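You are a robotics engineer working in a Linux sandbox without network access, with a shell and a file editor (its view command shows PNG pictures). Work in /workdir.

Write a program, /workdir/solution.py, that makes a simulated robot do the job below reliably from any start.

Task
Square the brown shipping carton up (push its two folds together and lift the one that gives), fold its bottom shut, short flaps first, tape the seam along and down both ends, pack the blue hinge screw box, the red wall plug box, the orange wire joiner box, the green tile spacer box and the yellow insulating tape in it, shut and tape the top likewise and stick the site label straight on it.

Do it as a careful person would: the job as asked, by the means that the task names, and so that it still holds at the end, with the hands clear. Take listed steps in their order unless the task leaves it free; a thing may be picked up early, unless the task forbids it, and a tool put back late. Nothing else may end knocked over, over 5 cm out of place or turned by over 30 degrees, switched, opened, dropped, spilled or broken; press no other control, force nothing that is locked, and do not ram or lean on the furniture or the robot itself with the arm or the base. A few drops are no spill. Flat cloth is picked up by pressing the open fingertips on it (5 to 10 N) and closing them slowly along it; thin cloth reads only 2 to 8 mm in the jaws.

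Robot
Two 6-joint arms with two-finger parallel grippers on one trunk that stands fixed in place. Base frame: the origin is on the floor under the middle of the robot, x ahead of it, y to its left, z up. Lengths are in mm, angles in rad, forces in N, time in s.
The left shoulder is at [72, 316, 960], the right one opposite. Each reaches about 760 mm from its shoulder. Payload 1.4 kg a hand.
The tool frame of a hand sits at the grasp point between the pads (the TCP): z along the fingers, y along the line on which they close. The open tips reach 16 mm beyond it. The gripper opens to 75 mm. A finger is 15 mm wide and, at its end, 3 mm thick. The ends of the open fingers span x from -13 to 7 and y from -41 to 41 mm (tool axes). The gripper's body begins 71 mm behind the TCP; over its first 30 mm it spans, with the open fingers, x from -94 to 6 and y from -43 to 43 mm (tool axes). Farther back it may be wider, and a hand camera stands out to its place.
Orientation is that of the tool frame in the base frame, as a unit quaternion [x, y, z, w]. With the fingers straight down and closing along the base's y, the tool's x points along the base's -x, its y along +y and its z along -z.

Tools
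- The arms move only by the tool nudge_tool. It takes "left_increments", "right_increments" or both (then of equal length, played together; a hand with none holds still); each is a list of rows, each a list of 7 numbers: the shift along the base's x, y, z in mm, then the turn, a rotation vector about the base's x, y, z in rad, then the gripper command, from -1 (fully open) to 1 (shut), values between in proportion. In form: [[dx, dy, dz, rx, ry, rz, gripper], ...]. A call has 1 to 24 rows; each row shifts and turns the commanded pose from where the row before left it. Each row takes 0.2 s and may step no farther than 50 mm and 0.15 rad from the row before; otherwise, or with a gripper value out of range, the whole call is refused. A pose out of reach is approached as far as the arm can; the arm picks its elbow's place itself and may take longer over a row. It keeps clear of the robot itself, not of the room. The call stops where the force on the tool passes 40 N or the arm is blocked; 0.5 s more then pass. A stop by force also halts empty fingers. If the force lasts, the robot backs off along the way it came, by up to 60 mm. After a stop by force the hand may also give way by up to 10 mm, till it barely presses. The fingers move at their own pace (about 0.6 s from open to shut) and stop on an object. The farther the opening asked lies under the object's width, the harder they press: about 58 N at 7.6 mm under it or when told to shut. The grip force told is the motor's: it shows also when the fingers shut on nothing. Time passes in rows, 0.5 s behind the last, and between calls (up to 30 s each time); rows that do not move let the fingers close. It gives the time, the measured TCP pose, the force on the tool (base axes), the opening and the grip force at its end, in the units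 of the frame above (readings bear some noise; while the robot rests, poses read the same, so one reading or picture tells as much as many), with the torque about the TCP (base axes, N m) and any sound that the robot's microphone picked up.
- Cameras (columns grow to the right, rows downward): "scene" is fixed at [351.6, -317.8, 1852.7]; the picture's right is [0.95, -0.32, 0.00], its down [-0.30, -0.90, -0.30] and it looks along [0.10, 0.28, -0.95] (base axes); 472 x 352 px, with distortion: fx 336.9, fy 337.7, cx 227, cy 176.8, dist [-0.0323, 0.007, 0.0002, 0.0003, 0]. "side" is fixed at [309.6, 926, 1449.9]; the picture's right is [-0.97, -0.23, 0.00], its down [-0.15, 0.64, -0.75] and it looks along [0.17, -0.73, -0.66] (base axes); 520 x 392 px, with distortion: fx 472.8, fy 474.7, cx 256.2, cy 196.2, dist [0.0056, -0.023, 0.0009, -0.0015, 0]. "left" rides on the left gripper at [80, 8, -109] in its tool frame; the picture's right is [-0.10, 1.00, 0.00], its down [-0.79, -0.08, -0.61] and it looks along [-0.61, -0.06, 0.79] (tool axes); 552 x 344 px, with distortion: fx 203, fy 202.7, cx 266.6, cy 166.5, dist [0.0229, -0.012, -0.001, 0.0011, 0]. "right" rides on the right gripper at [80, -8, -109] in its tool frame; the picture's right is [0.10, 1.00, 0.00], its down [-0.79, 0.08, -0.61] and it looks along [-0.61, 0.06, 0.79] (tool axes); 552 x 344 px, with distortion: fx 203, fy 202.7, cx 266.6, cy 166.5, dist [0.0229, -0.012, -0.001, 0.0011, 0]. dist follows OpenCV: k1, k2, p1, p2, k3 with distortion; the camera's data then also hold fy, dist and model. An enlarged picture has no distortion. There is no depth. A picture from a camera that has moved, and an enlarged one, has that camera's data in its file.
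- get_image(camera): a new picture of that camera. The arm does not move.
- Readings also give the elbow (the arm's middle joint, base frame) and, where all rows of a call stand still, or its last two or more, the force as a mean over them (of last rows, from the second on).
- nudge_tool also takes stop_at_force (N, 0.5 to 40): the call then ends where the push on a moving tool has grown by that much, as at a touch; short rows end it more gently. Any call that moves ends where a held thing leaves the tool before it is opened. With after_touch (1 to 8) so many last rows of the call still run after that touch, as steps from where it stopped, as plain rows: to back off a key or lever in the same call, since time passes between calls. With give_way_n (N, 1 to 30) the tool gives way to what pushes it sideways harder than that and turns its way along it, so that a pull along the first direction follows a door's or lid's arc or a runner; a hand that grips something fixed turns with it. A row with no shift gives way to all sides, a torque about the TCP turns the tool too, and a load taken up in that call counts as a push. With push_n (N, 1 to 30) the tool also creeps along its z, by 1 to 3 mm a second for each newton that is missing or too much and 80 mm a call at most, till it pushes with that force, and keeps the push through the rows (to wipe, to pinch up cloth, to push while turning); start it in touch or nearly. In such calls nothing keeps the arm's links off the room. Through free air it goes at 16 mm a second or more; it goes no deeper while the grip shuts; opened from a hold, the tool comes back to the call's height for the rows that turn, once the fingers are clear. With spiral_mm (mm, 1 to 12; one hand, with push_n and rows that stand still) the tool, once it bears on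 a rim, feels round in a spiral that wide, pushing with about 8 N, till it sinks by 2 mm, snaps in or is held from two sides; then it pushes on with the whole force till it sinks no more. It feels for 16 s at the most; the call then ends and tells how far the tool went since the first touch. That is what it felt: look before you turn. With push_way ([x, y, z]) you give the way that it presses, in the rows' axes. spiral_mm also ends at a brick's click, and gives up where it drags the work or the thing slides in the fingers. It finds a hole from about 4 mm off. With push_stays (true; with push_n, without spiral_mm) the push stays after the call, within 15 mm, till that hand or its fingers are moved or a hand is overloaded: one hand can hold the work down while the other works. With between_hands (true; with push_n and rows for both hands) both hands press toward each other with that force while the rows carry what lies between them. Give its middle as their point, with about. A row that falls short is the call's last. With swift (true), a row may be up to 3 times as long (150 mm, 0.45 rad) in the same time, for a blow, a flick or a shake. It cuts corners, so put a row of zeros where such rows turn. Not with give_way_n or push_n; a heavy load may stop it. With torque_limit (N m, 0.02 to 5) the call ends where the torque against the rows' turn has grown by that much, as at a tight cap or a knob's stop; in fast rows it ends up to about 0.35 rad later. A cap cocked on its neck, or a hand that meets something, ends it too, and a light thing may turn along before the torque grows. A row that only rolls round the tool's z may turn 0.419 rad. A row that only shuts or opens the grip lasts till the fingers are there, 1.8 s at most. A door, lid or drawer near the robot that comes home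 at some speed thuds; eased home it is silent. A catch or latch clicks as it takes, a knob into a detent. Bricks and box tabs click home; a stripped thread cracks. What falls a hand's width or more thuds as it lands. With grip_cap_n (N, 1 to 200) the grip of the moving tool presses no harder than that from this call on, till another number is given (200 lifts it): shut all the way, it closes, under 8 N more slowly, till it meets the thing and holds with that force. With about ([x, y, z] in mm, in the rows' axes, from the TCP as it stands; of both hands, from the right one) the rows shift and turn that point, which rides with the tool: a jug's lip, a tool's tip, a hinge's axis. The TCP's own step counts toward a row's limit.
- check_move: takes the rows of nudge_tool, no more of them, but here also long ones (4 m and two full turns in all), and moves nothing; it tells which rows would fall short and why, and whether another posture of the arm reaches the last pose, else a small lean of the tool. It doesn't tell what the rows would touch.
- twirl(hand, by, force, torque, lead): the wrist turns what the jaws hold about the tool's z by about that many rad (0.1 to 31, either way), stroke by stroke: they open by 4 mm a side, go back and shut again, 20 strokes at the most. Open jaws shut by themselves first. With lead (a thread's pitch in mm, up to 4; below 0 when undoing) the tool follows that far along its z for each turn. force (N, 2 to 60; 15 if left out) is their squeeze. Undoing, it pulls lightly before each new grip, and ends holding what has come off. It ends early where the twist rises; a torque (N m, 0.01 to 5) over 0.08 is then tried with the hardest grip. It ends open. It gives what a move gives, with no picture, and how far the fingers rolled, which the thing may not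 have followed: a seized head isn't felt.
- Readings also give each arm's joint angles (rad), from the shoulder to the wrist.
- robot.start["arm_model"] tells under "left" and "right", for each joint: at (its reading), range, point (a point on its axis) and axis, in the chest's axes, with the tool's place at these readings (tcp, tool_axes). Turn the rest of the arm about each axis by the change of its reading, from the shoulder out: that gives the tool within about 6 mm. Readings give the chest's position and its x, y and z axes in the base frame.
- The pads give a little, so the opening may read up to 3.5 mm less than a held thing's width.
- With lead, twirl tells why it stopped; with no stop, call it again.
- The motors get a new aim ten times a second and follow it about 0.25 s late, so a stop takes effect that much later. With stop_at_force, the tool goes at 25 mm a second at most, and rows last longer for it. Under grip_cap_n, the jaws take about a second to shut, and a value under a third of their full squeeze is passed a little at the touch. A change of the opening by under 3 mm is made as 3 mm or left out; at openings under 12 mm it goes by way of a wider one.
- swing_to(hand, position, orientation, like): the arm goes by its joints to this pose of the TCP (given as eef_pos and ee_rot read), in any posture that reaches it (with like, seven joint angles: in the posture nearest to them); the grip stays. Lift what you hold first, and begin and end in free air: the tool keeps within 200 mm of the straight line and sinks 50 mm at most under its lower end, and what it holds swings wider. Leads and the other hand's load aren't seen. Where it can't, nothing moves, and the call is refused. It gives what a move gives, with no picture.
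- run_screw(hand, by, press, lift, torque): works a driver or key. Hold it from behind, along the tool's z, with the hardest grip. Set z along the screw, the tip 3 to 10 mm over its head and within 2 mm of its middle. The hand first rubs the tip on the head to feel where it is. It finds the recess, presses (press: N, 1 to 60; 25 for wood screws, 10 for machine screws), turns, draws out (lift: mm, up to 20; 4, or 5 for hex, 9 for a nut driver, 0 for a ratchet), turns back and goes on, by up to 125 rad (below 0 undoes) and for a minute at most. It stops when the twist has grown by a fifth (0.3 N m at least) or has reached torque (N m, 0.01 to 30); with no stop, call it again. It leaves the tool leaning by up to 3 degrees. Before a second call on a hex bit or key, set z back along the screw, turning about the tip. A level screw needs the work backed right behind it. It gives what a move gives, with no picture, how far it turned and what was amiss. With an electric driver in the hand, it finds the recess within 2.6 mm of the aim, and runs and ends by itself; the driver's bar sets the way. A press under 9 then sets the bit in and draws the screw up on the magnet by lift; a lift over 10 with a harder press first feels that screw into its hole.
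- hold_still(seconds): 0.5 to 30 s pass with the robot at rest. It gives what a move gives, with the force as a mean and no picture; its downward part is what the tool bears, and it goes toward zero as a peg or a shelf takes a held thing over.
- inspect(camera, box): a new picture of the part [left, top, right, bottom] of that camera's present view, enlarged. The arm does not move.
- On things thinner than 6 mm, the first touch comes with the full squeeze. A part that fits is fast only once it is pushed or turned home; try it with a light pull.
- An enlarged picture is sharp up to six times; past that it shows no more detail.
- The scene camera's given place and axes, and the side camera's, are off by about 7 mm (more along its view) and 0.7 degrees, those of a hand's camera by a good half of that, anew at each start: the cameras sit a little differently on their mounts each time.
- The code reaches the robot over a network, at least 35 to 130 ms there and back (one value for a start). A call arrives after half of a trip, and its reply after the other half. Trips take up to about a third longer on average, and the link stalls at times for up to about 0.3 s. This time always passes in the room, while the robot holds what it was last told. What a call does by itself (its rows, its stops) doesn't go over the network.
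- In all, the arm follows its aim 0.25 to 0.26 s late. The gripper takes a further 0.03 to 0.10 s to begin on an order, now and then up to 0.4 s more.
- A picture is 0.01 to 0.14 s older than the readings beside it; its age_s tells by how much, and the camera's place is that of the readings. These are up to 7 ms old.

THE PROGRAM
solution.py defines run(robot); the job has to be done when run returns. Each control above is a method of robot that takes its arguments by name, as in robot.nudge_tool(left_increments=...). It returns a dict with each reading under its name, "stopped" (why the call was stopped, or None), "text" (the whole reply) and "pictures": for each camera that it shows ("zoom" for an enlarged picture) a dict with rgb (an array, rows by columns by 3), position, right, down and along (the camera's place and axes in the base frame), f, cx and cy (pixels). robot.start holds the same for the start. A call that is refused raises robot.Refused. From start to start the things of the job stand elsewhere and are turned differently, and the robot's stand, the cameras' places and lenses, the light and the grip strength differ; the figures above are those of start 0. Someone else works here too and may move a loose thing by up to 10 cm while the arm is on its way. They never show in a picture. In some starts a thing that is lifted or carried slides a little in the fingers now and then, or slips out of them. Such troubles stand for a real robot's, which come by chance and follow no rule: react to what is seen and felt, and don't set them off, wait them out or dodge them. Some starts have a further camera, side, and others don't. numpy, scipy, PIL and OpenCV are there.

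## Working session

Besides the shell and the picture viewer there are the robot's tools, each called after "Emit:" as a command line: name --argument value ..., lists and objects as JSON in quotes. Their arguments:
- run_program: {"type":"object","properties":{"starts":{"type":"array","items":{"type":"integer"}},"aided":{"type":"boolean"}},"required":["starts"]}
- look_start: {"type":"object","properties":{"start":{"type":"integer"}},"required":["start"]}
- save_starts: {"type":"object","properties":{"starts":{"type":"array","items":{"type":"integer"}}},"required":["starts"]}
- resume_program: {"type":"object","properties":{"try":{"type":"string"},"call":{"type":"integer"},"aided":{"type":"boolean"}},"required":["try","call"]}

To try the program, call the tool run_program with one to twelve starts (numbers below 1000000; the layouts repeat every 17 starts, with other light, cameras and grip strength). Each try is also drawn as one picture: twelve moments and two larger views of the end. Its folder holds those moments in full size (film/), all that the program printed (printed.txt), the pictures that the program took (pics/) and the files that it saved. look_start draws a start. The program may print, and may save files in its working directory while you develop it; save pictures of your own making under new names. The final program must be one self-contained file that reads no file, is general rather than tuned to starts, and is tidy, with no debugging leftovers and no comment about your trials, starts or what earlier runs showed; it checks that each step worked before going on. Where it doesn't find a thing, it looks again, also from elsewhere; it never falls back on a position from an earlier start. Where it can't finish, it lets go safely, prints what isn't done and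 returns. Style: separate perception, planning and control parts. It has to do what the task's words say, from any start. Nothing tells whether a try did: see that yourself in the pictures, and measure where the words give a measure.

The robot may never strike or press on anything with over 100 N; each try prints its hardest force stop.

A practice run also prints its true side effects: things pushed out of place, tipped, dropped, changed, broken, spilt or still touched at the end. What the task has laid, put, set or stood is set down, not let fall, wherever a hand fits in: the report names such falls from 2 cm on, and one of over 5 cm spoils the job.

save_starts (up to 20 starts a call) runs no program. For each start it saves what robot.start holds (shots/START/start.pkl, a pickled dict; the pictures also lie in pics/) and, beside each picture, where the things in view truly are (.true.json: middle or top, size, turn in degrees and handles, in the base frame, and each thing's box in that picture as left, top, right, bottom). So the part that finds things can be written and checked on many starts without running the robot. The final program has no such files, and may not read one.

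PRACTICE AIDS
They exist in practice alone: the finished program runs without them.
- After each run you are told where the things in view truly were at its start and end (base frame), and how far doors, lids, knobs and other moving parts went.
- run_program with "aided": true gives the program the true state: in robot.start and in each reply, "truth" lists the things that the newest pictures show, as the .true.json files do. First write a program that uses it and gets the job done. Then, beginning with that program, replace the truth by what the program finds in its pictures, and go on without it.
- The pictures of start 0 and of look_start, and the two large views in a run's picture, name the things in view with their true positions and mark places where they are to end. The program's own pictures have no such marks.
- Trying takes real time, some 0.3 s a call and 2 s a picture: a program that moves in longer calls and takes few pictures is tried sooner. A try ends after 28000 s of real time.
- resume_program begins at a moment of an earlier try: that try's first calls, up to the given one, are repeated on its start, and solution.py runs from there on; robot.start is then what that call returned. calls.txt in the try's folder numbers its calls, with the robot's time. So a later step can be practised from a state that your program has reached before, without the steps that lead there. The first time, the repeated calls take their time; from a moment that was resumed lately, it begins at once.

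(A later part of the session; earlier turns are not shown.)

```bash
cd /workdir && ls runs | tail -15 && wc -l src/*.py && for s in 47 52; do echo "#### $s"; grep -n "^== \|!!\|INJECT\|GUN\|CARRY\|PUSH\|thud\|stopped\|GAVE\|CHECK" runs/084_start$s/log.txt | sed 's/ | S.*//' | cut -c1-150 | tail -32; done
```

```text
081_start45
082_start39
083_start41
084_start34
084_start35
084_start37
084_start39
084_start46
084_start47
084_start48
084_start49
084_start50
084_start51
084_start52
084_start53
   173 src/a_geom.py
   126 src/b_robot.py
   135 src/c_things.py
   117 src/d_camera.py
   191 src/e_find.py
   135 src/f_edges.py
   109 src/g_calib.py
    62 src/h_eyes.py
   142 src/j_route.py
   413 src/k_poses.py
   139 src/m_arms.py
   128 src/n_work.py
   659 src/p_steps.py
    58 src/q_run.py
   187 src/z_dev.py
  2774 total
#### 47
267:   CARRY (35 -4 0) 74.0 roll 270 -> (380 -360 769) 0 0
274:   !! TROUBLE at grip_handle:9 the tape gun's handle is not between the fingers
287:   GUN seen (303 -374 775) 12 r270 true (296 -378 772) yaw 13.0 tilt 90 fresh
291:   CARRY (35 -4 0) 74.0 roll 270 -> (380 -360 769) 0 0
301:   !! TROUBLE at grip_handle:9 the tape gun's handle is not between the fingers
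313:   GUN seen (305 -370 775) 11 r270 true (296 -373 772) yaw 12.0 tilt 90 fresh
317:   CARRY (35 -4 0) 74.0 roll 270 -> (380 -360 769) 0 0
324:   !! TROUBLE at grip_handle:9 the tape gun's handle is not between the fingers
336:   GUN seen (305 -365 778) 10 r270 true (296 -369 772) yaw 11.0 tilt 90 fresh
340:   CARRY (35 -4 0) 74.0 roll 270 -> (380 -360 769) 0 0
349:   !! TROUBLE at grip_handle:9 the tape gun's handle is not between the fingers
361:   GUN seen (303 -360 777) 8 r270 true (296 -364 772) yaw 9.0 tilt 90 fresh
365:   CARRY (35 -4 0) 74.0 roll 270 -> (380 -360 769) 0 0
374:   !! TROUBLE at grip_handle:9 the tape gun's handle is not between the fingers
387:   GUN seen (304 -357 778) 8 r270 true (295 -361 772) yaw 9.0 tilt 90 fresh
391:   CARRY (35 -4 0) 74.0 roll 270 -> (380 -360 769) 0 0
401:   !! TROUBLE at grip_handle:9 the tape gun's handle is not between the fingers
413:   GUN seen (304 -353 776) 7 r270 true (296 -356 772) yaw 8.0 tilt 90 fresh
417:   CARRY (35 -4 -0) 74.0 roll 270 -> (380 -360 769) 0 0
424:   !! TROUBLE at grip_handle:9 the tape gun's handle is not between the fingers
437:   GUN seen (303 -348 778) 6 r270 true (296 -352 772) yaw 7.0 tilt 90 fresh
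441:   CARRY (35 -4 0) 74.0 roll 270 -> (380 -360 769) 0 0
448:   !! TROUBLE at grip_handle:9 the tape gun's handle is not between the fingers
460:   GUN seen (307 -344 775) 6 r270 true (298 -348 772) yaw 6.0 tilt 90 fresh
464:   CARRY (35 -4 0) 74.0 roll 270 -> (380 -360 769) 0 0
471:   !! TROUBLE at grip_handle:9 the tape gun's handle is not between the fingers
484:   GUN seen (308 -339 780) 5 r270 true (298 -343 772) yaw 6.0 tilt 90 fresh
488:   CARRY (35 -4 0) 74.0 roll 270 -> (380 -360 769) 0 0
495:   !! TROUBLE at grip_handle:9 the tape gun's handle is not between the fingers
507:   GUN seen (307 -333 776) 3 r270 true (299 -337 772) yaw 5.0 tilt 90 fresh
508:   !! step failed: the tape gun's handle is not between the fingers
509:GAVE UP the tape gun's handle is not between the fingers
#### 52
1:== 0 finding the things (resume at 0, t=0)
23:== 1 sliding the flat carton within reach (resume at 61, t=72)
33:== 2 squaring the carton up (resume at 77, t=104)
55:== 2 squaring the carton up (resume at 117, t=161)
76:== 3 standing it bottom up (resume at 155, t=217)
89:== 4 setting the carton in place (resume at 178, t=250)
101:== 5 folding the bottom's left flap (resume at 199, t=276)
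111:== 6 setting the carton in place (resume at 216, t=304)
119:== 7 folding the bottom's right flap (resume at 229, t=325)
128:== 9 folding the bottom's long flaps (resume at 244, t=351)
150:== 10 taping the bottom (resume at 285, t=408)
153:   GUN seen (404 -363 769) 2 r0 true (401 -361 769) yaw 2.0 tilt 0 fresh
205:   GUN seen (405 -354 769) 2 r0 true (402 -353 769) yaw 2.0 tilt 0 fresh
210:== 10 taping the bottom (resume at 404, t=559)
214:   GUN seen (405 -355 769) 2 r0 true (402 -353 769) yaw 2.0 tilt 0 fresh
248:   GUN seen (405 -354 769) 2 r0 true (402 -353 769) yaw 2.0 tilt 0 fresh
261:== 10 taping the bottom (resume at 503, t=687)
266:   GUN seen (406 -355 769) 2 r0 true (402 -353 769) yaw 2.0 tilt 0 fresh
301:   GUN seen (403 -353 769) 2 r0 true (398 -353 769) yaw 2.0 tilt 0 fresh
306:== 10 taping the bottom (resume at 591, t=793)
310:   GUN seen (403 -355 769) 2 r0 true (398 -353 769) yaw 2.0 tilt 0 fresh
346:   GUN seen (402 -352 769) 2 r0 true (399 -352 769) yaw 2.0 tilt 0 fresh
359:GAVE UP taping the bottom did not work
```

```bash
cd /workdir && awk '/^== /{on=($2==10)} on' runs/084_start47/log.txt | head -130 | cut -c1-210
```

```text
== 10 taping the bottom (resume at 230, t=332)
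#233 sight_gun:2 R(293 -507 1059) e(3 2 -1) F(0 1 1) w74.7
#235 sight_gun:7 R(284 -407 883) e(1 1 3) F(-2 1 -0) w74.7
   GUN seen (302 -409 769) 2 r0 true (301 -411 769) yaw 2.0 tilt 0 fresh
#238 grip_handle:2 R(284 -406 881) e(0 2 1) F(-1 0 1) w31.9
#240 grip_handle:3 R(277 -410 800) e(2 1 2) F(0 0 1) w31.9
#242 grip_handle:4 R(277 -411 799) e(3 1 3) F(1 0 1) w31.9
#244 grip_handle:4 R(276 -411 798) e(4 0 3) F(0 0 0) w31.9
#246 grip_handle:5 R(275 -412 760) e(2 0 4) F(0 -0 1) w31.9
#248 grip_handle:8 R(273 -411 759) e(1 1 2) F(1 0 1) w22.0
#250 take_gun:8 R(395 -407 958) e(-90 -6 -42) F(-1 2 -2) w22.0
#252 take_gun:8 R(484 -400 1003) e(-1 1 4) F(-3 1 -1) w22.0
#254 take_gun:9 R(485 -400 1003) e(-1 0 3) F(0 -0 -4) w21.7
#256 take_gun:11 R(486 -401 1039) e(0 -1 -1) F(-0 0 -5) w21.7
#258 carton:4 R(486 -400 1108) e(-0 -0 -4) F(1 -0 -6) w21.7
   SEEN S(443 -18) y-0.7 s-3 (49 53 91 86)  TRUE S(442 -18) y-1.0 s-2 (48 53 89 89) fits (1.15) 1 1.15
#261 measure_gun:3 R(452 -511 977) e(2 2 3) F(0 0 -5) w21.7
#264 tape_right_half:4 L(291 515 1065) e(5 -2 -1) F(-0 -1 -0) w59.8
#266 tape_right_half:5 L(494 62 1044) e(4 2 -1) F(1 -0 1) w59.8
#268 tape_right_half:7 L(488 61 953) e(-2 1 -7) F(-1 3 16) w58.3 | S(448 -17) y0.0 s-2 (88 90 90 90)
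#270 tape_right_half:9 R(465 -167 1161) e(4 3 2) F(-1 -0 -6) w21.7
#272 tape_right_half:10 R(461 -170 1133) e(-0 0 -3) F(1 -1 4) w21.7 | S(448 -19) y-1.0 s-2 (90 90 90 90) heard: rip
#274 tape_right_half:11 R(466 -318 1114) e(-1 6 -6) F(-1 2 1) w21.7 heard: rip, rip
#276 tape_right_half:12 R(462 -384 1062) e(1 -0 5) F(2 -0 -3) w21.7
#278 tape_right_half:13 R(459 -370 1057) e(-2 7 1) F(-0 -4 -4) w21.7 | S(448 -18) y-1.0 s-2 (90 90 90 90) heard: rip
#280 tape_right_half:14 R(459 -371 1017) e(-2 7 2) F(1 -5 -3) w21.7 heard: rip
#282 tape_right_half:15 R(461 -333 1245) e(-0 1 1) F(-3 -0 -7) w21.7 heard: snap
#284 tape_right_half:16 L(491 60 1013) e(0 -0 -7) F(1 0 1) w59.8 | S(442 -18) y-1.0 s-2 (90 90 90 90)
#286 tape_right_half:17 R(485 -398 1110) e(-1 2 -1) F(3 -1 -3) w21.7
#288 carton:4 L(289 515 1063) e(3 -3 -3) F(1 0 -1) w59.8
   SEEN S(443 -16) y-0.1 s-3 (90 90 90 90)  TRUE S(442 -18) y-1.0 s-2 (90 90 90 90) fits (1.14 0.87) 2 1.14
#291 measure_gun:3 R(451 -512 984) e(0 0 10) F(0 2 -0) w0.0 heard: thud stopped in row 12 (right hand): the held thing left the tool; the commanded pose is now the measured one
#292 wait:1
#294 recover:10 L(288 515 1063) e(0 0 0) F(0 -1 -0) w59.8
#296 recover:10 R(451 -512 984) e(0 0 0) F(0 0 -1) w0.0
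#298 recover:11 L(288 515 1063) e(0 0 0) F(1 0 0) w74.7
#300 recover:16 R(290 -507 1058) e(0 1 -3) F(1 -2 -0) w0.0
#302 sight_gun:2 R(289 -505 1059) e(-1 3 -1) F(-0 0 -0) w75.0
#304 sweep:3 L(78 510 1014) e(-0 1 2) F(-0 -1 -0) w74.7
#306 sweep:3 R(92 -498 1010) e(0 1 -1) F(0 -2 1) w75.0
#316 survey_gun:16 R(413 -306 951) e(-1 -5 1) F(-3 0 -1) w75.0
#319 survey_gun:16 R(404 -426 974) e(-0 0 -2) F(3 0 1) w75.0
   GUN seen (407 -413 769) 104 r0 true (406 -422 769) yaw 104.0 tilt 0 fresh
#322 carton:4 L(283 516 1066) e(-2 -1 -1) F(0 0 1) w74.7
#324 carton:4 R(291 -508 1061) e(0 -0 0) F(-0 0 -1) w75.0
   SEEN S(443 -16) y-0.0 s-3 (90 90 90 90)  TRUE S(442 -18) y-1.0 s-2 (90 90 90 90) fits (1.14) 1 1.14
   CARRY (18 0 4) 62.0 roll 0 -> (301 -386 769) 3 0
#327 carry_gun:3 R(289 -509 1061) e(-1 -0 1) F(1 -0 1) w62.0
#329 carry_gun:4 R(403 -395 805) e(1 -1 3) F(2 0 0) w62.0
#331 grip_handle:3 R(404 -393 797) e(1 1 2) F(1 -0 1) w62.0
#333 grip_handle:4 R(402 -395 795) e(2 0 2) F(-0 -0 1) w62.0
#335 grip_handle:5 R(403 -394 758) e(2 1 3) F(-0 -1 1) w62.0
#337 grip_handle:8 R(402 -394 756) e(1 0 1) F(1 0 0) w21.7
#339 carry_gun:7 R(401 -394 798) e(-1 0 -4) F(-1 0 -6) w21.7
#341 carry_gun:8 R(321 -386 804) e(0 -1 2) F(1 -0 -4) w21.7
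#343 carry_gun:9 R(322 -385 760) e(0 -1 3) F(1 0 -3) w21.7
#345 carry_gun:11 R(318 -386 758) e(-4 -1 1) F(-0 1 -2) w21.7
#347 carry_gun:12 R(317 -385 758) e(-4 -1 1) F(1 0 1) w35.6
#349 carry_gun:13 R(318 -385 838) e(-3 -0 -4) F(-0 -0 -1) w35.6
#351 sight_gun:2 R(318 -385 838) e(-3 -0 -4) F(-0 -0 -1) w74.7
#353 sight_gun:7 R(277 -390 878) e(2 -3 -2) F(3 -0 -0) w74.7
   GUN seen (294 -388 769) 4 r0 true (291 -390 769) yaw 4.0 tilt 0 fresh
#356 carton:4 R(290 -511 1057) e(-0 -3 -3) F(1 -0 -0) w74.7
   SEEN S(443 -16) y-0.2 s-3 (90 90 90 90)  TRUE S(442 -18) y-1.0 s-2 (90 90 90 90) fits (1.16) 1 1.16
   !! step failed: the move was stopped: stopped in row 12 (right hand): the held thing left the tool; the commanded pose is now the measured one
#359 wait:1
#361 recover:10 L(285 516 1067) e(0 -0 0) F(1 0 1) w74.7
#363 recover:10 R(290 -511 1058) e(-0 -1 1) F(0 0 -1) w74.7
#365 recover:11 L(285 516 1067) e(0 0 0) F(-0 1 0) w74.7 R(290 -511 1058) e(-0 -1 1) F(-1 1 0) w74.7
   SEEN S(443 -16) y-0.1 s-3 (90 90 90 90)  TRUE S(442 -18) y-1.0 s-2 (90 90 90 90) fits (1.15) 1 1.15
#369 <genexpr>:0 R(498 -228 917) e(-1 -2 4) F(2 -1 1) w74.7
== 10 taping the bottom (resume at 369, t=477)
#373 carton:4 R(293 -509 1059) e(2 -1 -1) F(0 1 -1) w74.7
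   SEEN S(443 -16) y-0.3 s-3 (90 90 90 90)  TRUE S(442 -18) y-1.0 s-2 (90 90 90 90) fits (1.16) 1 1.16
#376 sight_gun:7 R(269 -390 885) e(2 -0 5) F(1 0 2) w74.7
   GUN seen (294 -387 769) 4 r0 true (291 -390 769) yaw 4.0 tilt 0 fresh
#379 grip_handle:2 R(269 -391 884) e(2 -1 4) F(-1 -0 0) w43.7
#381 grip_handle:3 R(267 -389 799) e(-0 -1 1) F(0 -0 2) w43.7
#383 grip_handle:4 R(266 -389 796) e(-0 -1 -0) F(-2 -1 0) w43.7
#385 grip_handle:4 R(266 -388 797) e(-1 -0 -1) F(-0 -2 -1) w43.7
#387 grip_handle:4 R(266 -388 797) e(-2 0 -2) F(0 -2 -1) w43.7
#389 grip_handle:5 R(268 -388 763) e(1 -0 2) F(-1 -0 1) w43.7
#391 grip_handle:7 R(266 -388 759) e(0 1 1) F(0 -0 1) w43.7
#393 grip_handle:8 R(266 -388 758) e(-0 0 -0) F(0 -1 -1) w22.3
#395 take_gun:8 R(377 -382 952) e(-99 -9 -48) F(0 -1 -1) w22.0
#397 take_gun:8 R(443 -378 1012) e(-34 -5 12) F(2 -1 -0) w0.0 stopped in row 7 (right hand): the held thing left the tool; the commanded pose is now the measured one
#398 wait:1
#400 recover:10 L(285 516 1067) e(0 0 0) F(-0 1 0) w74.7
#402 recover:10 R(443 -378 1012) e(0 0 0) F(1 1 -0) w0.0
#404 recover:16 R(291 -509 1060) e(0 -1 -1) F(0 0 -2) w0.0
   SEEN S(444 -16) y-0.1 s-3 (90 90 90 90)  TRUE S(442 -18) y-1.0 s-2 (90 90 90 90) fits (1.15) 1 1.15
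#407 sight_gun:2 R(290 -509 1060) e(-1 -1 -0) F(-1 0 -1) w74.7
#409 sweep:3 L(79 512 1013) e(2 2 1) F(0 1 0) w74.7
#411 sweep:3 R(92 -503 1010) e(-0 -4 -1) F(-1 -3 1) w74.7
#421 survey_gun:16 R(365 -338 976) e(-3 2 1) F(-4 -1 -2) w74.7
#424 survey_gun:16 R(279 -479 971) e(0 1 -1) F(-0 0 0) w74.7
   GUN seen (306 -388 776) 16 r270 true (299 -393 772) yaw 18.0 tilt 90 fresh
#427 carton:4 L(282 517 1067) e(-4 -0 0) F(-1 -1 -1) w74.7
#429 carton:4 R(288 -506 1056) e(-2 2 -4) F(-1 1 -1) w74.7
   SEEN S(443 -16) y-0.2 s-4 (90 90 90 90)  TRUE S(442 -18) y-1.0 s-2 (90 90 90 90) fits (1.15) 1 1.15
   CARRY (35 -4 -0) 74.0 roll 270 -> (380 -360 769) 0 0
#432 carry_gun:3 R(288 -506 1056) e(-3 2 -4) F(0 0 -1) w74.7
#434 carry_gun:4 R(326 -379 820) e(-1 1 -0) F(0 -0 0) w74.7
#436 grip_handle:3 R(329 -379 816) e(-0 1 2) F(-0 -0 1) w74.7
#438 grip_handle:4 R(330 -380 814) e(0 1 3) F(0 1 1) w74.7
#440 grip_handle:5 R(343 -377 779) e(-0 1 2) F(-2 0 1) w74.7
#442 grip_handle:8 R(344 -377 779) e(0 1 2) F(-1 -2 3) w45.9
   !! TROUBLE at grip_handle:9 the tape gun's handle is not between the fingers
#443 wait:1
#445 recover:10 L(282 517 1067) e(-0 -0 -0) F(0 -1 -1) w74.7
#447 recover:10 R(344 -377 779) e(-0 0 0) F(-0 -0 -1) w45.9
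#449 recover:11 L(282 517 1067) e(-0 0 -0) F(2 -1 0) w74.7 R(343 -377 779) e(-0 0 0) F(1 -0 -1) w61.1
#451 recover:15 R(309 -377 814) e(1 0 -1) F(1 0 -0) w61.1
#453 recover:16 R(290 -508 1060) e(-1 1 -0) F(-2 1 -3) w61.1
#455 sight_gun:2 R(290 -507 1061) e(-1 1 0) F(-0 1 -1) w75.0
#457 sweep:3 L(78 511 1013) e(1 2 1) F(-0 2 1) w74.7
#459 sweep:3 R(91 -503 1009) e(-1 -4 -2) F(0 -2 1) w75.0
#469 survey_gun:16 R(389 -331 943) e(-4 -2 -1) F(-3 1 -1) w75.0
#472 survey_gun:16 R(374 -370 947) e(-3 -1 -1) F(-0 -0 0) w75.0
#474 survey_gun:16 R(377 -368 947) e(0 1 -1) F(1 0 -0) w75.0
   GUN seen (306 -383 779) 15 r270 true (298 -388 772) yaw 16.0 tilt 90 fresh
#477 carton:4 L(284 518 1064) e(-2 0 -3) F(-2 -1 -2) w74.7
#479 carton:4 R(292 -506 1058) e(1 2 -2) F(-0 0 -1) w75.0
   SEEN S(443 -16) y-0.2 s-4 (90 90 90 90)  TRUE S(442 -18) y-1.0 s-2 (90 90 90 90) fits (1.15) 1 1.15
   CARRY (35 -4 0) 74.0 roll 270 -> (380 -360 769) 0 0
#482 carry_gun:3 R(291 -507 1058) e(1 1 -2) F(-0 -0 0) w75.0
#484 carry_gun:4 R(327 -376 824) e(-0 0 0) F(2 -1 -0) w75.0
#486 grip_handle:3 R(332 -375 819) e(2 0 3) F(2 -0 1) w75.0
#488 grip_handle:4 R(330 -375 817) e(2 1 3) F(1 0 1) w75.0
#490 grip_handle:5 R(343 -374 781) e(1 -1 2) F(-1 -0 1) w75.0
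```

```bash
cd /workdir && grep -n "^def \|^class \|^    def " src/p_steps.py src/k_poses.py src/n_work.py src/m_arms.py | cut -c1-140
```

```text
src/p_steps.py:9:def find_flat_carton(views):
src/p_steps.py:15:def look_round(w):
src/p_steps.py:45:def things_found(w):
src/p_steps.py:52:def slide_flat_carton(w):
src/p_steps.py:66:def flat_carton_placed(w):
src/p_steps.py:70:def pin_lower_layer(w, carton):
src/p_steps.py:89:def square_up(w):
src/p_steps.py:114:def squared(w):
src/p_steps.py:118:def stand_up(w):
src/p_steps.py:136:def standing(w):
src/p_steps.py:140:def carry_by_short_flaps(w, carton, target):
src/p_steps.py:154:def take_by_end_walls(w, K, x, z, press, turned=False):
src/p_steps.py:162:def pliable(carton):
src/p_steps.py:167:def put_on_site(w, site=SITE):
src/p_steps.py:182:def on_site(w):
src/p_steps.py:191:def swing_over(w):
src/p_steps.py:208:def swung_over(w):
src/p_steps.py:218:def fold_short_flap(w, hand):
src/p_steps.py:234:def short_flap_folded(w, hand):
src/p_steps.py:238:def fold_long_flaps(w):
src/p_steps.py:278:def long_flaps_folded(w):
src/p_steps.py:288:def note_gun_held(w, held):
src/p_steps.py:293:def measure_gun(w):
src/p_steps.py:303:def survey_gun(w):
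src/p_steps.py:327:def sight_gun(w):
src/p_steps.py:345:def grip_handle(w, grip, opening, force):
src/p_steps.py:357:def carry_gun(w, grip, opening, held, release, lying):
src/p_steps.py:373:def push_gun(w, start, end, lying):
src/p_steps.py:380:def move_gun(w):
src/p_steps.py:392:def gun_ready(w):
src/p_steps.py:402:def take_gun(w):
src/p_steps.py:416:def gun_in_hand(w):
src/p_steps.py:420:def roll(w, K, *stations, step=12.0, **slant):
src/p_steps.py:425:def tape_right_half(w, shift):
src/p_steps.py:445:def tape_left_half(w, shift):
src/p_steps.py:466:def put_gun_back(w):
src/p_steps.py:479:def tape_shut(w):
src/p_steps.py:495:def taped(w):
src/p_steps.py:499:    def shown(hand):
src/p_steps.py:511:def note_goods(w, chart, misfit=WELL_SEEN):
src/p_steps.py:519:def search_goods(w, goods):
src/p_steps.py:525:def approach_goods(w, goods):
src/p_steps.py:544:def pick_up(w, goods, plan):
src/p_steps.py:557:def set_down(w, goods, places):
src/p_steps.py:580:def pack(w, goods):
src/p_steps.py:591:def packed(w, goods):
src/p_steps.py:606:def sight_label(w):
src/p_steps.py:619:def stick_label(w):
src/p_steps.py:639:    def dab(*spots):
src/p_steps.py:652:def labelled(w):
src/k_poses.py:16:def touch(frame, point, axes, force=(0, 0, 0), tip=TIP):
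src/k_poses.py:21:def wobble(attempt, size):
src/k_poses.py:26:def flap_axes(flap, angle):
src/k_poses.py:31:def on_flap(flap, angle, out, gap=0.0, y=0.0):
src/k_poses.py:38:def flat_site(room, arms):
src/k_poses.py:46:    def cost(carton):
src/k_poses.py:58:def on_flat_carton(carton, hand, height, force=(0, 0, 0)):
src/k_poses.py:64:def wedge(carton, x, z, force=(0, 0, 0)):
src/k_poses.py:69:def at_right_fold(carton, y, z, force=(0, 0, 0), lean=0.2):
src/k_poses.py:73:def raising_wall(carton, angle, force=(0, 0, 0)):
src/k_poses.py:79:def on_top_flap(K, bend):
src/k_poses.py:85:def astride_top_flap(K):
src/k_poses.py:89:def before_top_flap(K):
src/k_poses.py:93:def tipping_up(carton):
src/k_poses.py:104:def on_standing_flap(carton, hand):
src/k_poses.py:109:def on_end_wall(K, hand, x, z, gap=0.0, press=0.0, lift=0.0, pitch=8, azimuth=68):
src/k_poses.py:115:def end_wall_slant(space, K, x, z):
src/k_poses.py:117:    def ease(slant):
src/k_poses.py:124:def stopping(K, hand, gap=0.0, press=0.0):
src/k_poses.py:129:def on_short_flap(K, hand, angle, gap=2.0, push=0.0):
src/k_poses.py:136:def folding_short_flap(K, hand, angle):
src/k_poses.py:142:def bridging(K, height, press=0.0):
src/k_poses.py:149:def on_far_flap_end(K, angle, bending=False):
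src/k_poses.py:157:def on_far_flap(K, angle, gap=3.0, press=0.0, pull=0.0):
src/k_poses.py:161:def on_near_flap(K, angle, gap=3.0, press=0.0):
src/k_poses.py:166:def folding_near_flap(K, angle):
src/k_poses.py:175:def palm(K, x, y, azimuth, height=0.0, force=(0, 0, 0)):
src/k_poses.py:197:def gun_grip(gun):
src/k_poses.py:201:def room_beside_handle(room, gun, opening):
src/k_poses.py:205:def opening_for_gun(room, gun):
src/k_poses.py:210:def gun_place(room, gun):
src/k_poses.py:214:    def ease(place):
src/k_poses.py:221:def hand_ease(arm, pose, opening, boxes, other_arm):
src/k_poses.py:227:def plan_carrying_gun(arm, room, home, other_arm):
src/k_poses.py:232:    def grips():
src/k_poses.py:241:    def places():
src/k_poses.py:258:def plan_pushing_gun(arm, room, home, other_arm):
src/k_poses.py:263:    def pushes():
src/k_poses.py:279:def tilting_gun(lying, pivot, slope, pitch, borne):
src/k_poses.py:285:def hoisting_gun(gun):
src/k_poses.py:290:def lowering_gun(home, held):
src/k_poses.py:299:def rolling(K, held, y, z, lean, force=(0, 0, 0), azimuth=0.0, skew=0.0):
src/k_poses.py:307:def left_end_skew(space, K, held):
src/k_poses.py:309:    def ease(skew):
src/k_poses.py:316:def label_place(K):
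src/k_poses.py:320:def on_label_end(label, x, z, azimuth, pitch=18.0, back=0.0):
src/k_poses.py:325:def label_approach(space, feeder, place):
src/k_poses.py:327:    def ease(way):
src/k_poses.py:336:def on_label(label, x, y, z, press=0.0):
src/k_poses.py:353:def slots(goods):
src/k_poses.py:358:def goods_balls(goods):
src/k_poses.py:366:def grips(goods):
src/k_poses.py:374:def setting_down(space, goods, grip, places):
src/k_poses.py:381:def plan_taking(arm, room, goods, places, failed):
src/k_poses.py:399:def clearing(room, goods):
src/k_poses.py:407:def plan_packing(arm, room, goods, failed):
src/n_work.py:13:class Work:
src/n_work.py:16:    def __init__(self, robot):
src/n_work.py:22:    def space(self, hand, boxes=None):
src/n_work.py:26:    def travel(self, hand, goal, boxes=None):
src/n_work.py:33:    def face(self, hand, points, normal=Z):
src/n_work.py:37:    def look(self, hand, points, normal=Z, enlarged=True):
src/n_work.py:41:    def see(self, hand, points, normal=Z):
src/n_work.py:48:    def sweep(self, hand, *known):
src/n_work.py:56:    def search(self, hand, finder, z, *known, area=None):
src/n_work.py:65:    def stand_back(self, posture=READY):
src/n_work.py:70:    def expect(self, *cartons):
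src/n_work.py:74:    def suppose(self, carton):
src/n_work.py:78:    def carton(self, stand_back=True):
src/n_work.py:87:    def recover(self):
src/n_work.py:105:    def carry_out(self, step):
src/n_work.py:123:    def try_out(self, step):
src/m_arms.py:11:class Arms:
src/m_arms.py:14:    def __init__(self, robot):
src/m_arms.py:22:    def call(self, control, **arguments):
src/m_arms.py:28:    def reported(self, hand):
src/m_arms.py:31:    def joints(self, hand):
src/m_arms.py:34:    def read(self, hand):
src/m_arms.py:37:    def tip(self, hand):
src/m_arms.py:40:    def width(self, hand):
src/m_arms.py:43:    def outline(self, hand):
src/m_arms.py:47:    def balls(self, hand):
src/m_arms.py:50:    def aim_for(self, hand, pose):
src/m_arms.py:54:    def increments(self, aims):
src/m_arms.py:62:    def within_reach(self, aims):
src/m_arms.py:68:    def play(self, aims, loose=False, **options):
src/m_arms.py:86:    def in_rows(self, aims, step, turn):
src/m_arms.py:97:    def move(self, goals, step=30.0, turn=7.0, **options):
src/m_arms.py:104:    def go(self, hand, goal, **options):
src/m_arms.py:107:    def shift(self, hand, by, **options):
src/m_arms.py:110:    def settle(self, hand, pose, within=1.0):
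src/m_arms.py:118:    def go_on(self, hand, path, **options):
src/m_arms.py:123:    def unlock(self, hand):
src/m_arms.py:132:    def wait(self, seconds):
src/m_arms.py:135:    def grip(self, openings, cap=None, rows=1):
```

```bash
cd /workdir && sed -n 283,510p src/p_steps.py
```

```text
# CONTROL: taping
# ======================================================================================
HOISTING_SQUEEZE, LOWERING_SQUEEZE = 9, 12  # light enough for the handle to pivot between the fingers


def note_gun_held(w, held):
    w.arms.load['right'], w.room.gun = Load(held, placed(GUN_BALLS, held), held * GUN_MASS_CENTRE, GUN_WEIGHT), None
    return held


def measure_gun(w):
    """Shows the gun to the scene camera, to see whether it has slid in the hand."""
    for turn in (0, 20):
        w.travel('right', GUN_SHOWN.turned(rot(X, -turn), GUN_SHOWN.p))
        held = w.eyes.held_gun()
        if held:
            return note_gun_held(w, held)
    return w.arms.load['right'].pose


def survey_gun(w):
    """Finds a gun that may lie anyhow and on anything: from above if the scene camera has it in sight, and from several sides."""
    room, eyes, charts = w.room, w.eyes, []
    room.gun = room.gun_zone = None
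    rough = w.search('right', find_gun, TABLE_Z, area=GUN_AREA)
    require(rough, 'the tape gun is not to be found')
    middle = rough * (90 * X)
    floor = (room.carton.pose * (TOP * Z))[2] if room.carton.covers(middle) else TABLE_Z
    zone = level_pose(*middle[:2], floor + 85, rough.yaw)
    points = zone * np.vstack([lattice(280, 70) + z * Z for z in (-30, 20)])
    if in_sight(eyes.scene.p, points, room.boxes(), eyes.hidden()).mean() > 0.7:
        charts.append(eyes.chart('scene', middle, 230, zone.p[2] - 35))
    room.gun_zone = Box(zone, (330, 160, 170))
    for side in (zone.R[:, 1], -zone.R[:, 1], -X, 0 * X):
        with contextlib.suppress(Trouble):
            if len(charts) < 3:
                w.face('right', points, unit(Z + 0.6 * side))
                charts.append(eyes.chart('right', middle, 330, zone.p[2] - 35))
    gun, misfit = find_leaning_gun(charts) if len(charts) > 1 else NOT_SEEN
    require(misfit < 2 * WELL_SEEN, 'the tape gun is not to be made out')
    flat = level_pose(*gun.p[:2], GUN_Z, gun.yaw)
    room.gun, room.gun_zone = flat if norm(flat.p - gun.p) < 12 and flat.angle_to(gun) < 12 else gun, None


def sight_gun(w):
    """Looks at the gun from over its handle; if it does not lie on its plate where it should, from all round."""
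    w.arms.grip({'right': 75})
    for surveys in range(3):
        aimed = w.room.gun
        hover = aimed and gun_grip(aimed).moved(120 * Z)
        if aimed and aimed.R[2, 2] > 0.999 and abs(aimed.yaw) < 30 and w.space('right').ease(hover, 20) > 15:
            w.travel('right', hover)
            gun, misfit = find_gun(w.eyes.chart('right', aimed * (60 * X), 260))
            if misfit < 2 * WELL_SEEN and norm(gun.p - aimed.p) < 20 and gun.angle_to(aimed) < 10:
                w.room.gun = gun
                return gun
        elif surveys:
            return aimed
        survey_gun(w)
    return w.room.gun


def grip_handle(w, grip, opening, force):
    arms, way = w.arms, grip.R[:, 2]
    arms.grip({'right': opening})
    arms.go('right', grip.backed(38), step=20)
    arms.settle('right', grip.backed(38))
    arms.shift('right', 38 * way, step=10)
    require((grip.p - arms.read('right').p) @ way < 10, "the fingers do not get down round the tape gun's handle")
    arms.settle('right', grip, 2.0)
    arms.grip({'right': 0}, cap=force, rows=4)
    require(abs(arms.width('right') - across_handle(w.room.gun)) < 6.5, "the tape gun's handle is not between the fingers")


def carry_gun(w, grip, opening, held, release, lying):
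    """Carries the gun in a firm grip, lets the table bear it, and draws the fingers off its handle."""
    arms, across = w.arms, across_handle(w.room.gun)
    arms.grip({'right': opening})
    w.travel('right', grip.backed(45))
    grip_handle(w, grip, opening, 200)
    note_gun_held(w, held)
    arms.go('right', grip.moved(45 * Z), step=12)
    w.travel('right', release.moved(45 * Z))
    arms.go('right', release, step=10)
    arms.load['right'], w.room.gun = None, lying
    arms.go('right', release, loose=True)
    arms.grip({'right': across + 14}, rows=3)
    arms.go('right', [release.backed(45), release.backed(45).moved(40 * Z)], step=15, loose=True)


def push_gun(w, start, end, lying):
    w.arms.grip({'right': 0})
    w.travel('right', start.backed(45))
    w.room.gun = lying
    w.arms.go('right', [start, end, end.moved(12 * unit(start.p - end.p)), end.backed(45)], step=12)


def move_gun(w):
    """Brings the gun nearer to lying in its place: one on the wrong side is rolled a quarter turn, one hemmed in is got clear."""
    carton, arm = w.carton(), w.arms.model['right']
    plan = plan_carrying_gun(arm, w.room, w.gun_home, w.arms.balls('left'))
    if plan:
        carry_gun(w, *plan)
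    elif carton.y < SITE[1] + 100 and Obstacles(carton.boxes()).clearance(placed(GUN_BALLS, w.room.gun)) < 40:
        put_on_site(w, SITE + (0, 130))
    else:
        push_gun(w, *plan_pushing_gun(arm, w.room, w.gun_home, w.arms.balls('left')))


def gun_ready(w):
    """Whether the gun lies on its plate, in its place, with room for the fingers beside its handle."""
    gun = sight_gun(w)
    w.gun_home = w.gun_home or gun_place(w.room, gun)
    return norm(gun * HUB - w.gun_home * HUB) < 50 and gun.angle_to(w.gun_home) < 15 and room_beside_handle(w.room, gun, 32) > 3


TIDYING_GUN = Step('laying the tape gun in its place', move_gun, gun_ready, tries=12)


def take_gun(w):
    """Takes the gun lightly by the end of its handle and lifts it till it hangs; then grips it hard."""
    w.carry_out(PLACING)
    w.carry_out(TIDYING_GUN)
    require(norm(SITE - w.room.carton[:2]) < 40, 'the carton is off its place')
    gun = w.room.gun
    grip_handle(w, gun_grip(gun), opening_for_gun(w.room, gun), HOISTING_SQUEEZE)
    w.room.gun = None
    w.arms.go('right', hoisting_gun(gun), step=14, turn=5)
    w.arms.grip({'right': 0}, cap=200, rows=3)
    note_gun_held(w, GUN_HELD)
    w.arms.shift('right', 40 * Z)


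def gun_in_hand(w):
    return w.arms.load['right'] is not None and 16 < w.arms.width('right') < 27


def roll(w, K, *stations, step=12.0, **slant):
    """Takes the gun's roller through stations (y, z, lean, force)."""
    w.arms.go('right', [rolling(K, w.arms.load['right'].pose, *station, **slant) for station in stations], step=step)


def tape_right_half(w, shift):
    """The left hand presses the flaps shut while the gun runs along the seam to the right and down that end."""
    arms, carton, held = w.arms, w.carton(), measure_gun(w)
    K, shut, down = carton.pose.moved(shift), carton.but(upper=FOLDED), -6.8 * Z
    arms.grip({'left': PALM_OPENING})
    w.travel('left', palm(K, 38, 85, -45, 85))
    w.expect(shut)
    arms.go('left', [palm(K, 38, 85, -45, height, -press * Z) for height, press in ((50, 3), (25, 7), (0, 15))], step=12)
    w.suppose(shut)
    w.travel('right', rolling(K, held, 28, TOP + 35, 50))
    roll(w, K, (28, TOP + 12, 50), (28, TOP + 12, 50, down))
    roll(w, K, (-110, TOP + 12, 55, down))
    roll(w, K, (-110, TOP + 20, 58), (-END - 20, TOP + 12, 62), (-END - 18, TOP - 14, 65))
    roll(w, K, (-END - 12, TOP - 14, 65), (-END - 12, TOP - 14, 65, 6.3 * Y))
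    roll(w, K, (-END - 12, TOP - 55, 65, 6.3 * Y), step=8)
    roll(w, K, (-END - 16, TOP - 55, 65), (-END - 70, TOP - 40, 45), (-END - 90, TOP + 70, 30), step=25)
    arms.go('left', [palm(K, 38, 85, -45, 0, -4 * Z), palm(K, 38, 85, -45, 60)], step=20)
    w.travel('right', GUN_REST)


def tape_left_half(w, shift):
    """The left hand anchors the carton while the gun runs up the left end and on along the seam."""
    arms, K, held, down = w.arms, w.carton().pose.moved(shift), measure_gun(w), -7.3 * Z
    require(w.room.carton.upper == FOLDED, 'the tape does not hold the flaps down')
    arms.grip({'left': PALM_OPENING})
    w.travel('left', palm(K, -66, 0, -25, 30))
    arms.go('left', palm(K, -66, 0, -25, 0, -20 * Z).touch_first(), step=12)
    skew = left_end_skew(w.space('right', []), K, held)
    w.travel('right', rolling(K, held, END + 35, TOP - 46, 3, azimuth=5, skew=skew))
    arms.go('left', palm(K, -66, 0, -25, 0, vec(0, 3.5, -20)))
    roll(w, K, (END + 12, TOP - 48, 3), (END + 12, TOP - 48, 3, -6.5 * Y), azimuth=5, skew=skew)
    roll(w, K, (END + 12, TOP - 16, 3, -6.5 * Y), step=8, azimuth=5, skew=skew)
    roll(w, K, (END + 20, TOP - 16, 8), (END + 18, TOP + 22, 18), azimuth=8, skew=skew)
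    roll(w, K, (112, TOP + 22, 25), azimuth=8)
    roll(w, K, (112, TOP + 12, 25), (112, TOP + 12, 25, down), azimuth=8)
    roll(w, K, (15, TOP + 12, 25, down), azimuth=8)
    roll(w, K, (15, TOP + 45, 25), (-190, TOP + 60, 25), step=25)
    arms.go('left', [palm(K, -66, 0, -25, 0, -3 * Z), palm(K, -66, 0, -25, 40)], step=20)
    w.travel('right', GUN_REST)


def put_gun_back(w):
    """Stands the gun on its toe, loosens the grip and lets it swing back till it lies."""
    arms, home = w.arms, w.gun_home
    standing, swing = lowering_gun(home, measure_gun(w))
    w.travel('right', standing.moved(50 * Z))
    arms.go('right', standing, step=12)
    arms.load['right'], w.room.gun = None, home
    arms.grip({'right': 0}, cap=LOWERING_SQUEEZE, rows=3)
    arms.go('right', swing, step=14, turn=5)
    arms.grip({'right': opening_for_gun(w.room, home)})
    arms.shift('right', 90 * Z)


def tape_shut(w):
    """Takes the gun, runs it over each half of the seam that lacks tape, and puts it back."""
    shift = wobble(w.attempt, 7)
    w.carry_out(Step('taking the tape gun', take_gun, gun_in_hand))
    try:
        for hand in w.untaped:
            (tape_left_half if hand == 'left' else tape_right_half)(w, shift)
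    except Trouble:
        w.recover()
        raise
    finally:
        w.carry_out(Step('putting the tape gun back', put_gun_back, lambda w: not w.arms.load['right']))
        w.try_out(TIDYING_GUN)
        w.try_out(PLACING)


def taped(w):
    """Whether all of the seam and both ends show tape; notes the halves that do not."""
    carton = w.carton()

    def shown(hand):
        K, (seam, leg) = carton.pose, tape_cells(carton.pose, hand)
        return all(shows_tape(w.see(hand, np.vstack([cells + x * K.R[:, 0] for x in (-42, 0, 42)]), normal), K, cells)
                   for cells, normal in ((seam, Z), (leg, SIDE[hand] * K.R[:, 1])))

    w.untaped = [hand for hand in ('right', 'left') if carton.upper != FOLDED or not shown(hand)]
    return not w.untaped


# ======================================================================================
# CONTROL: packing
# ======================================================================================
```

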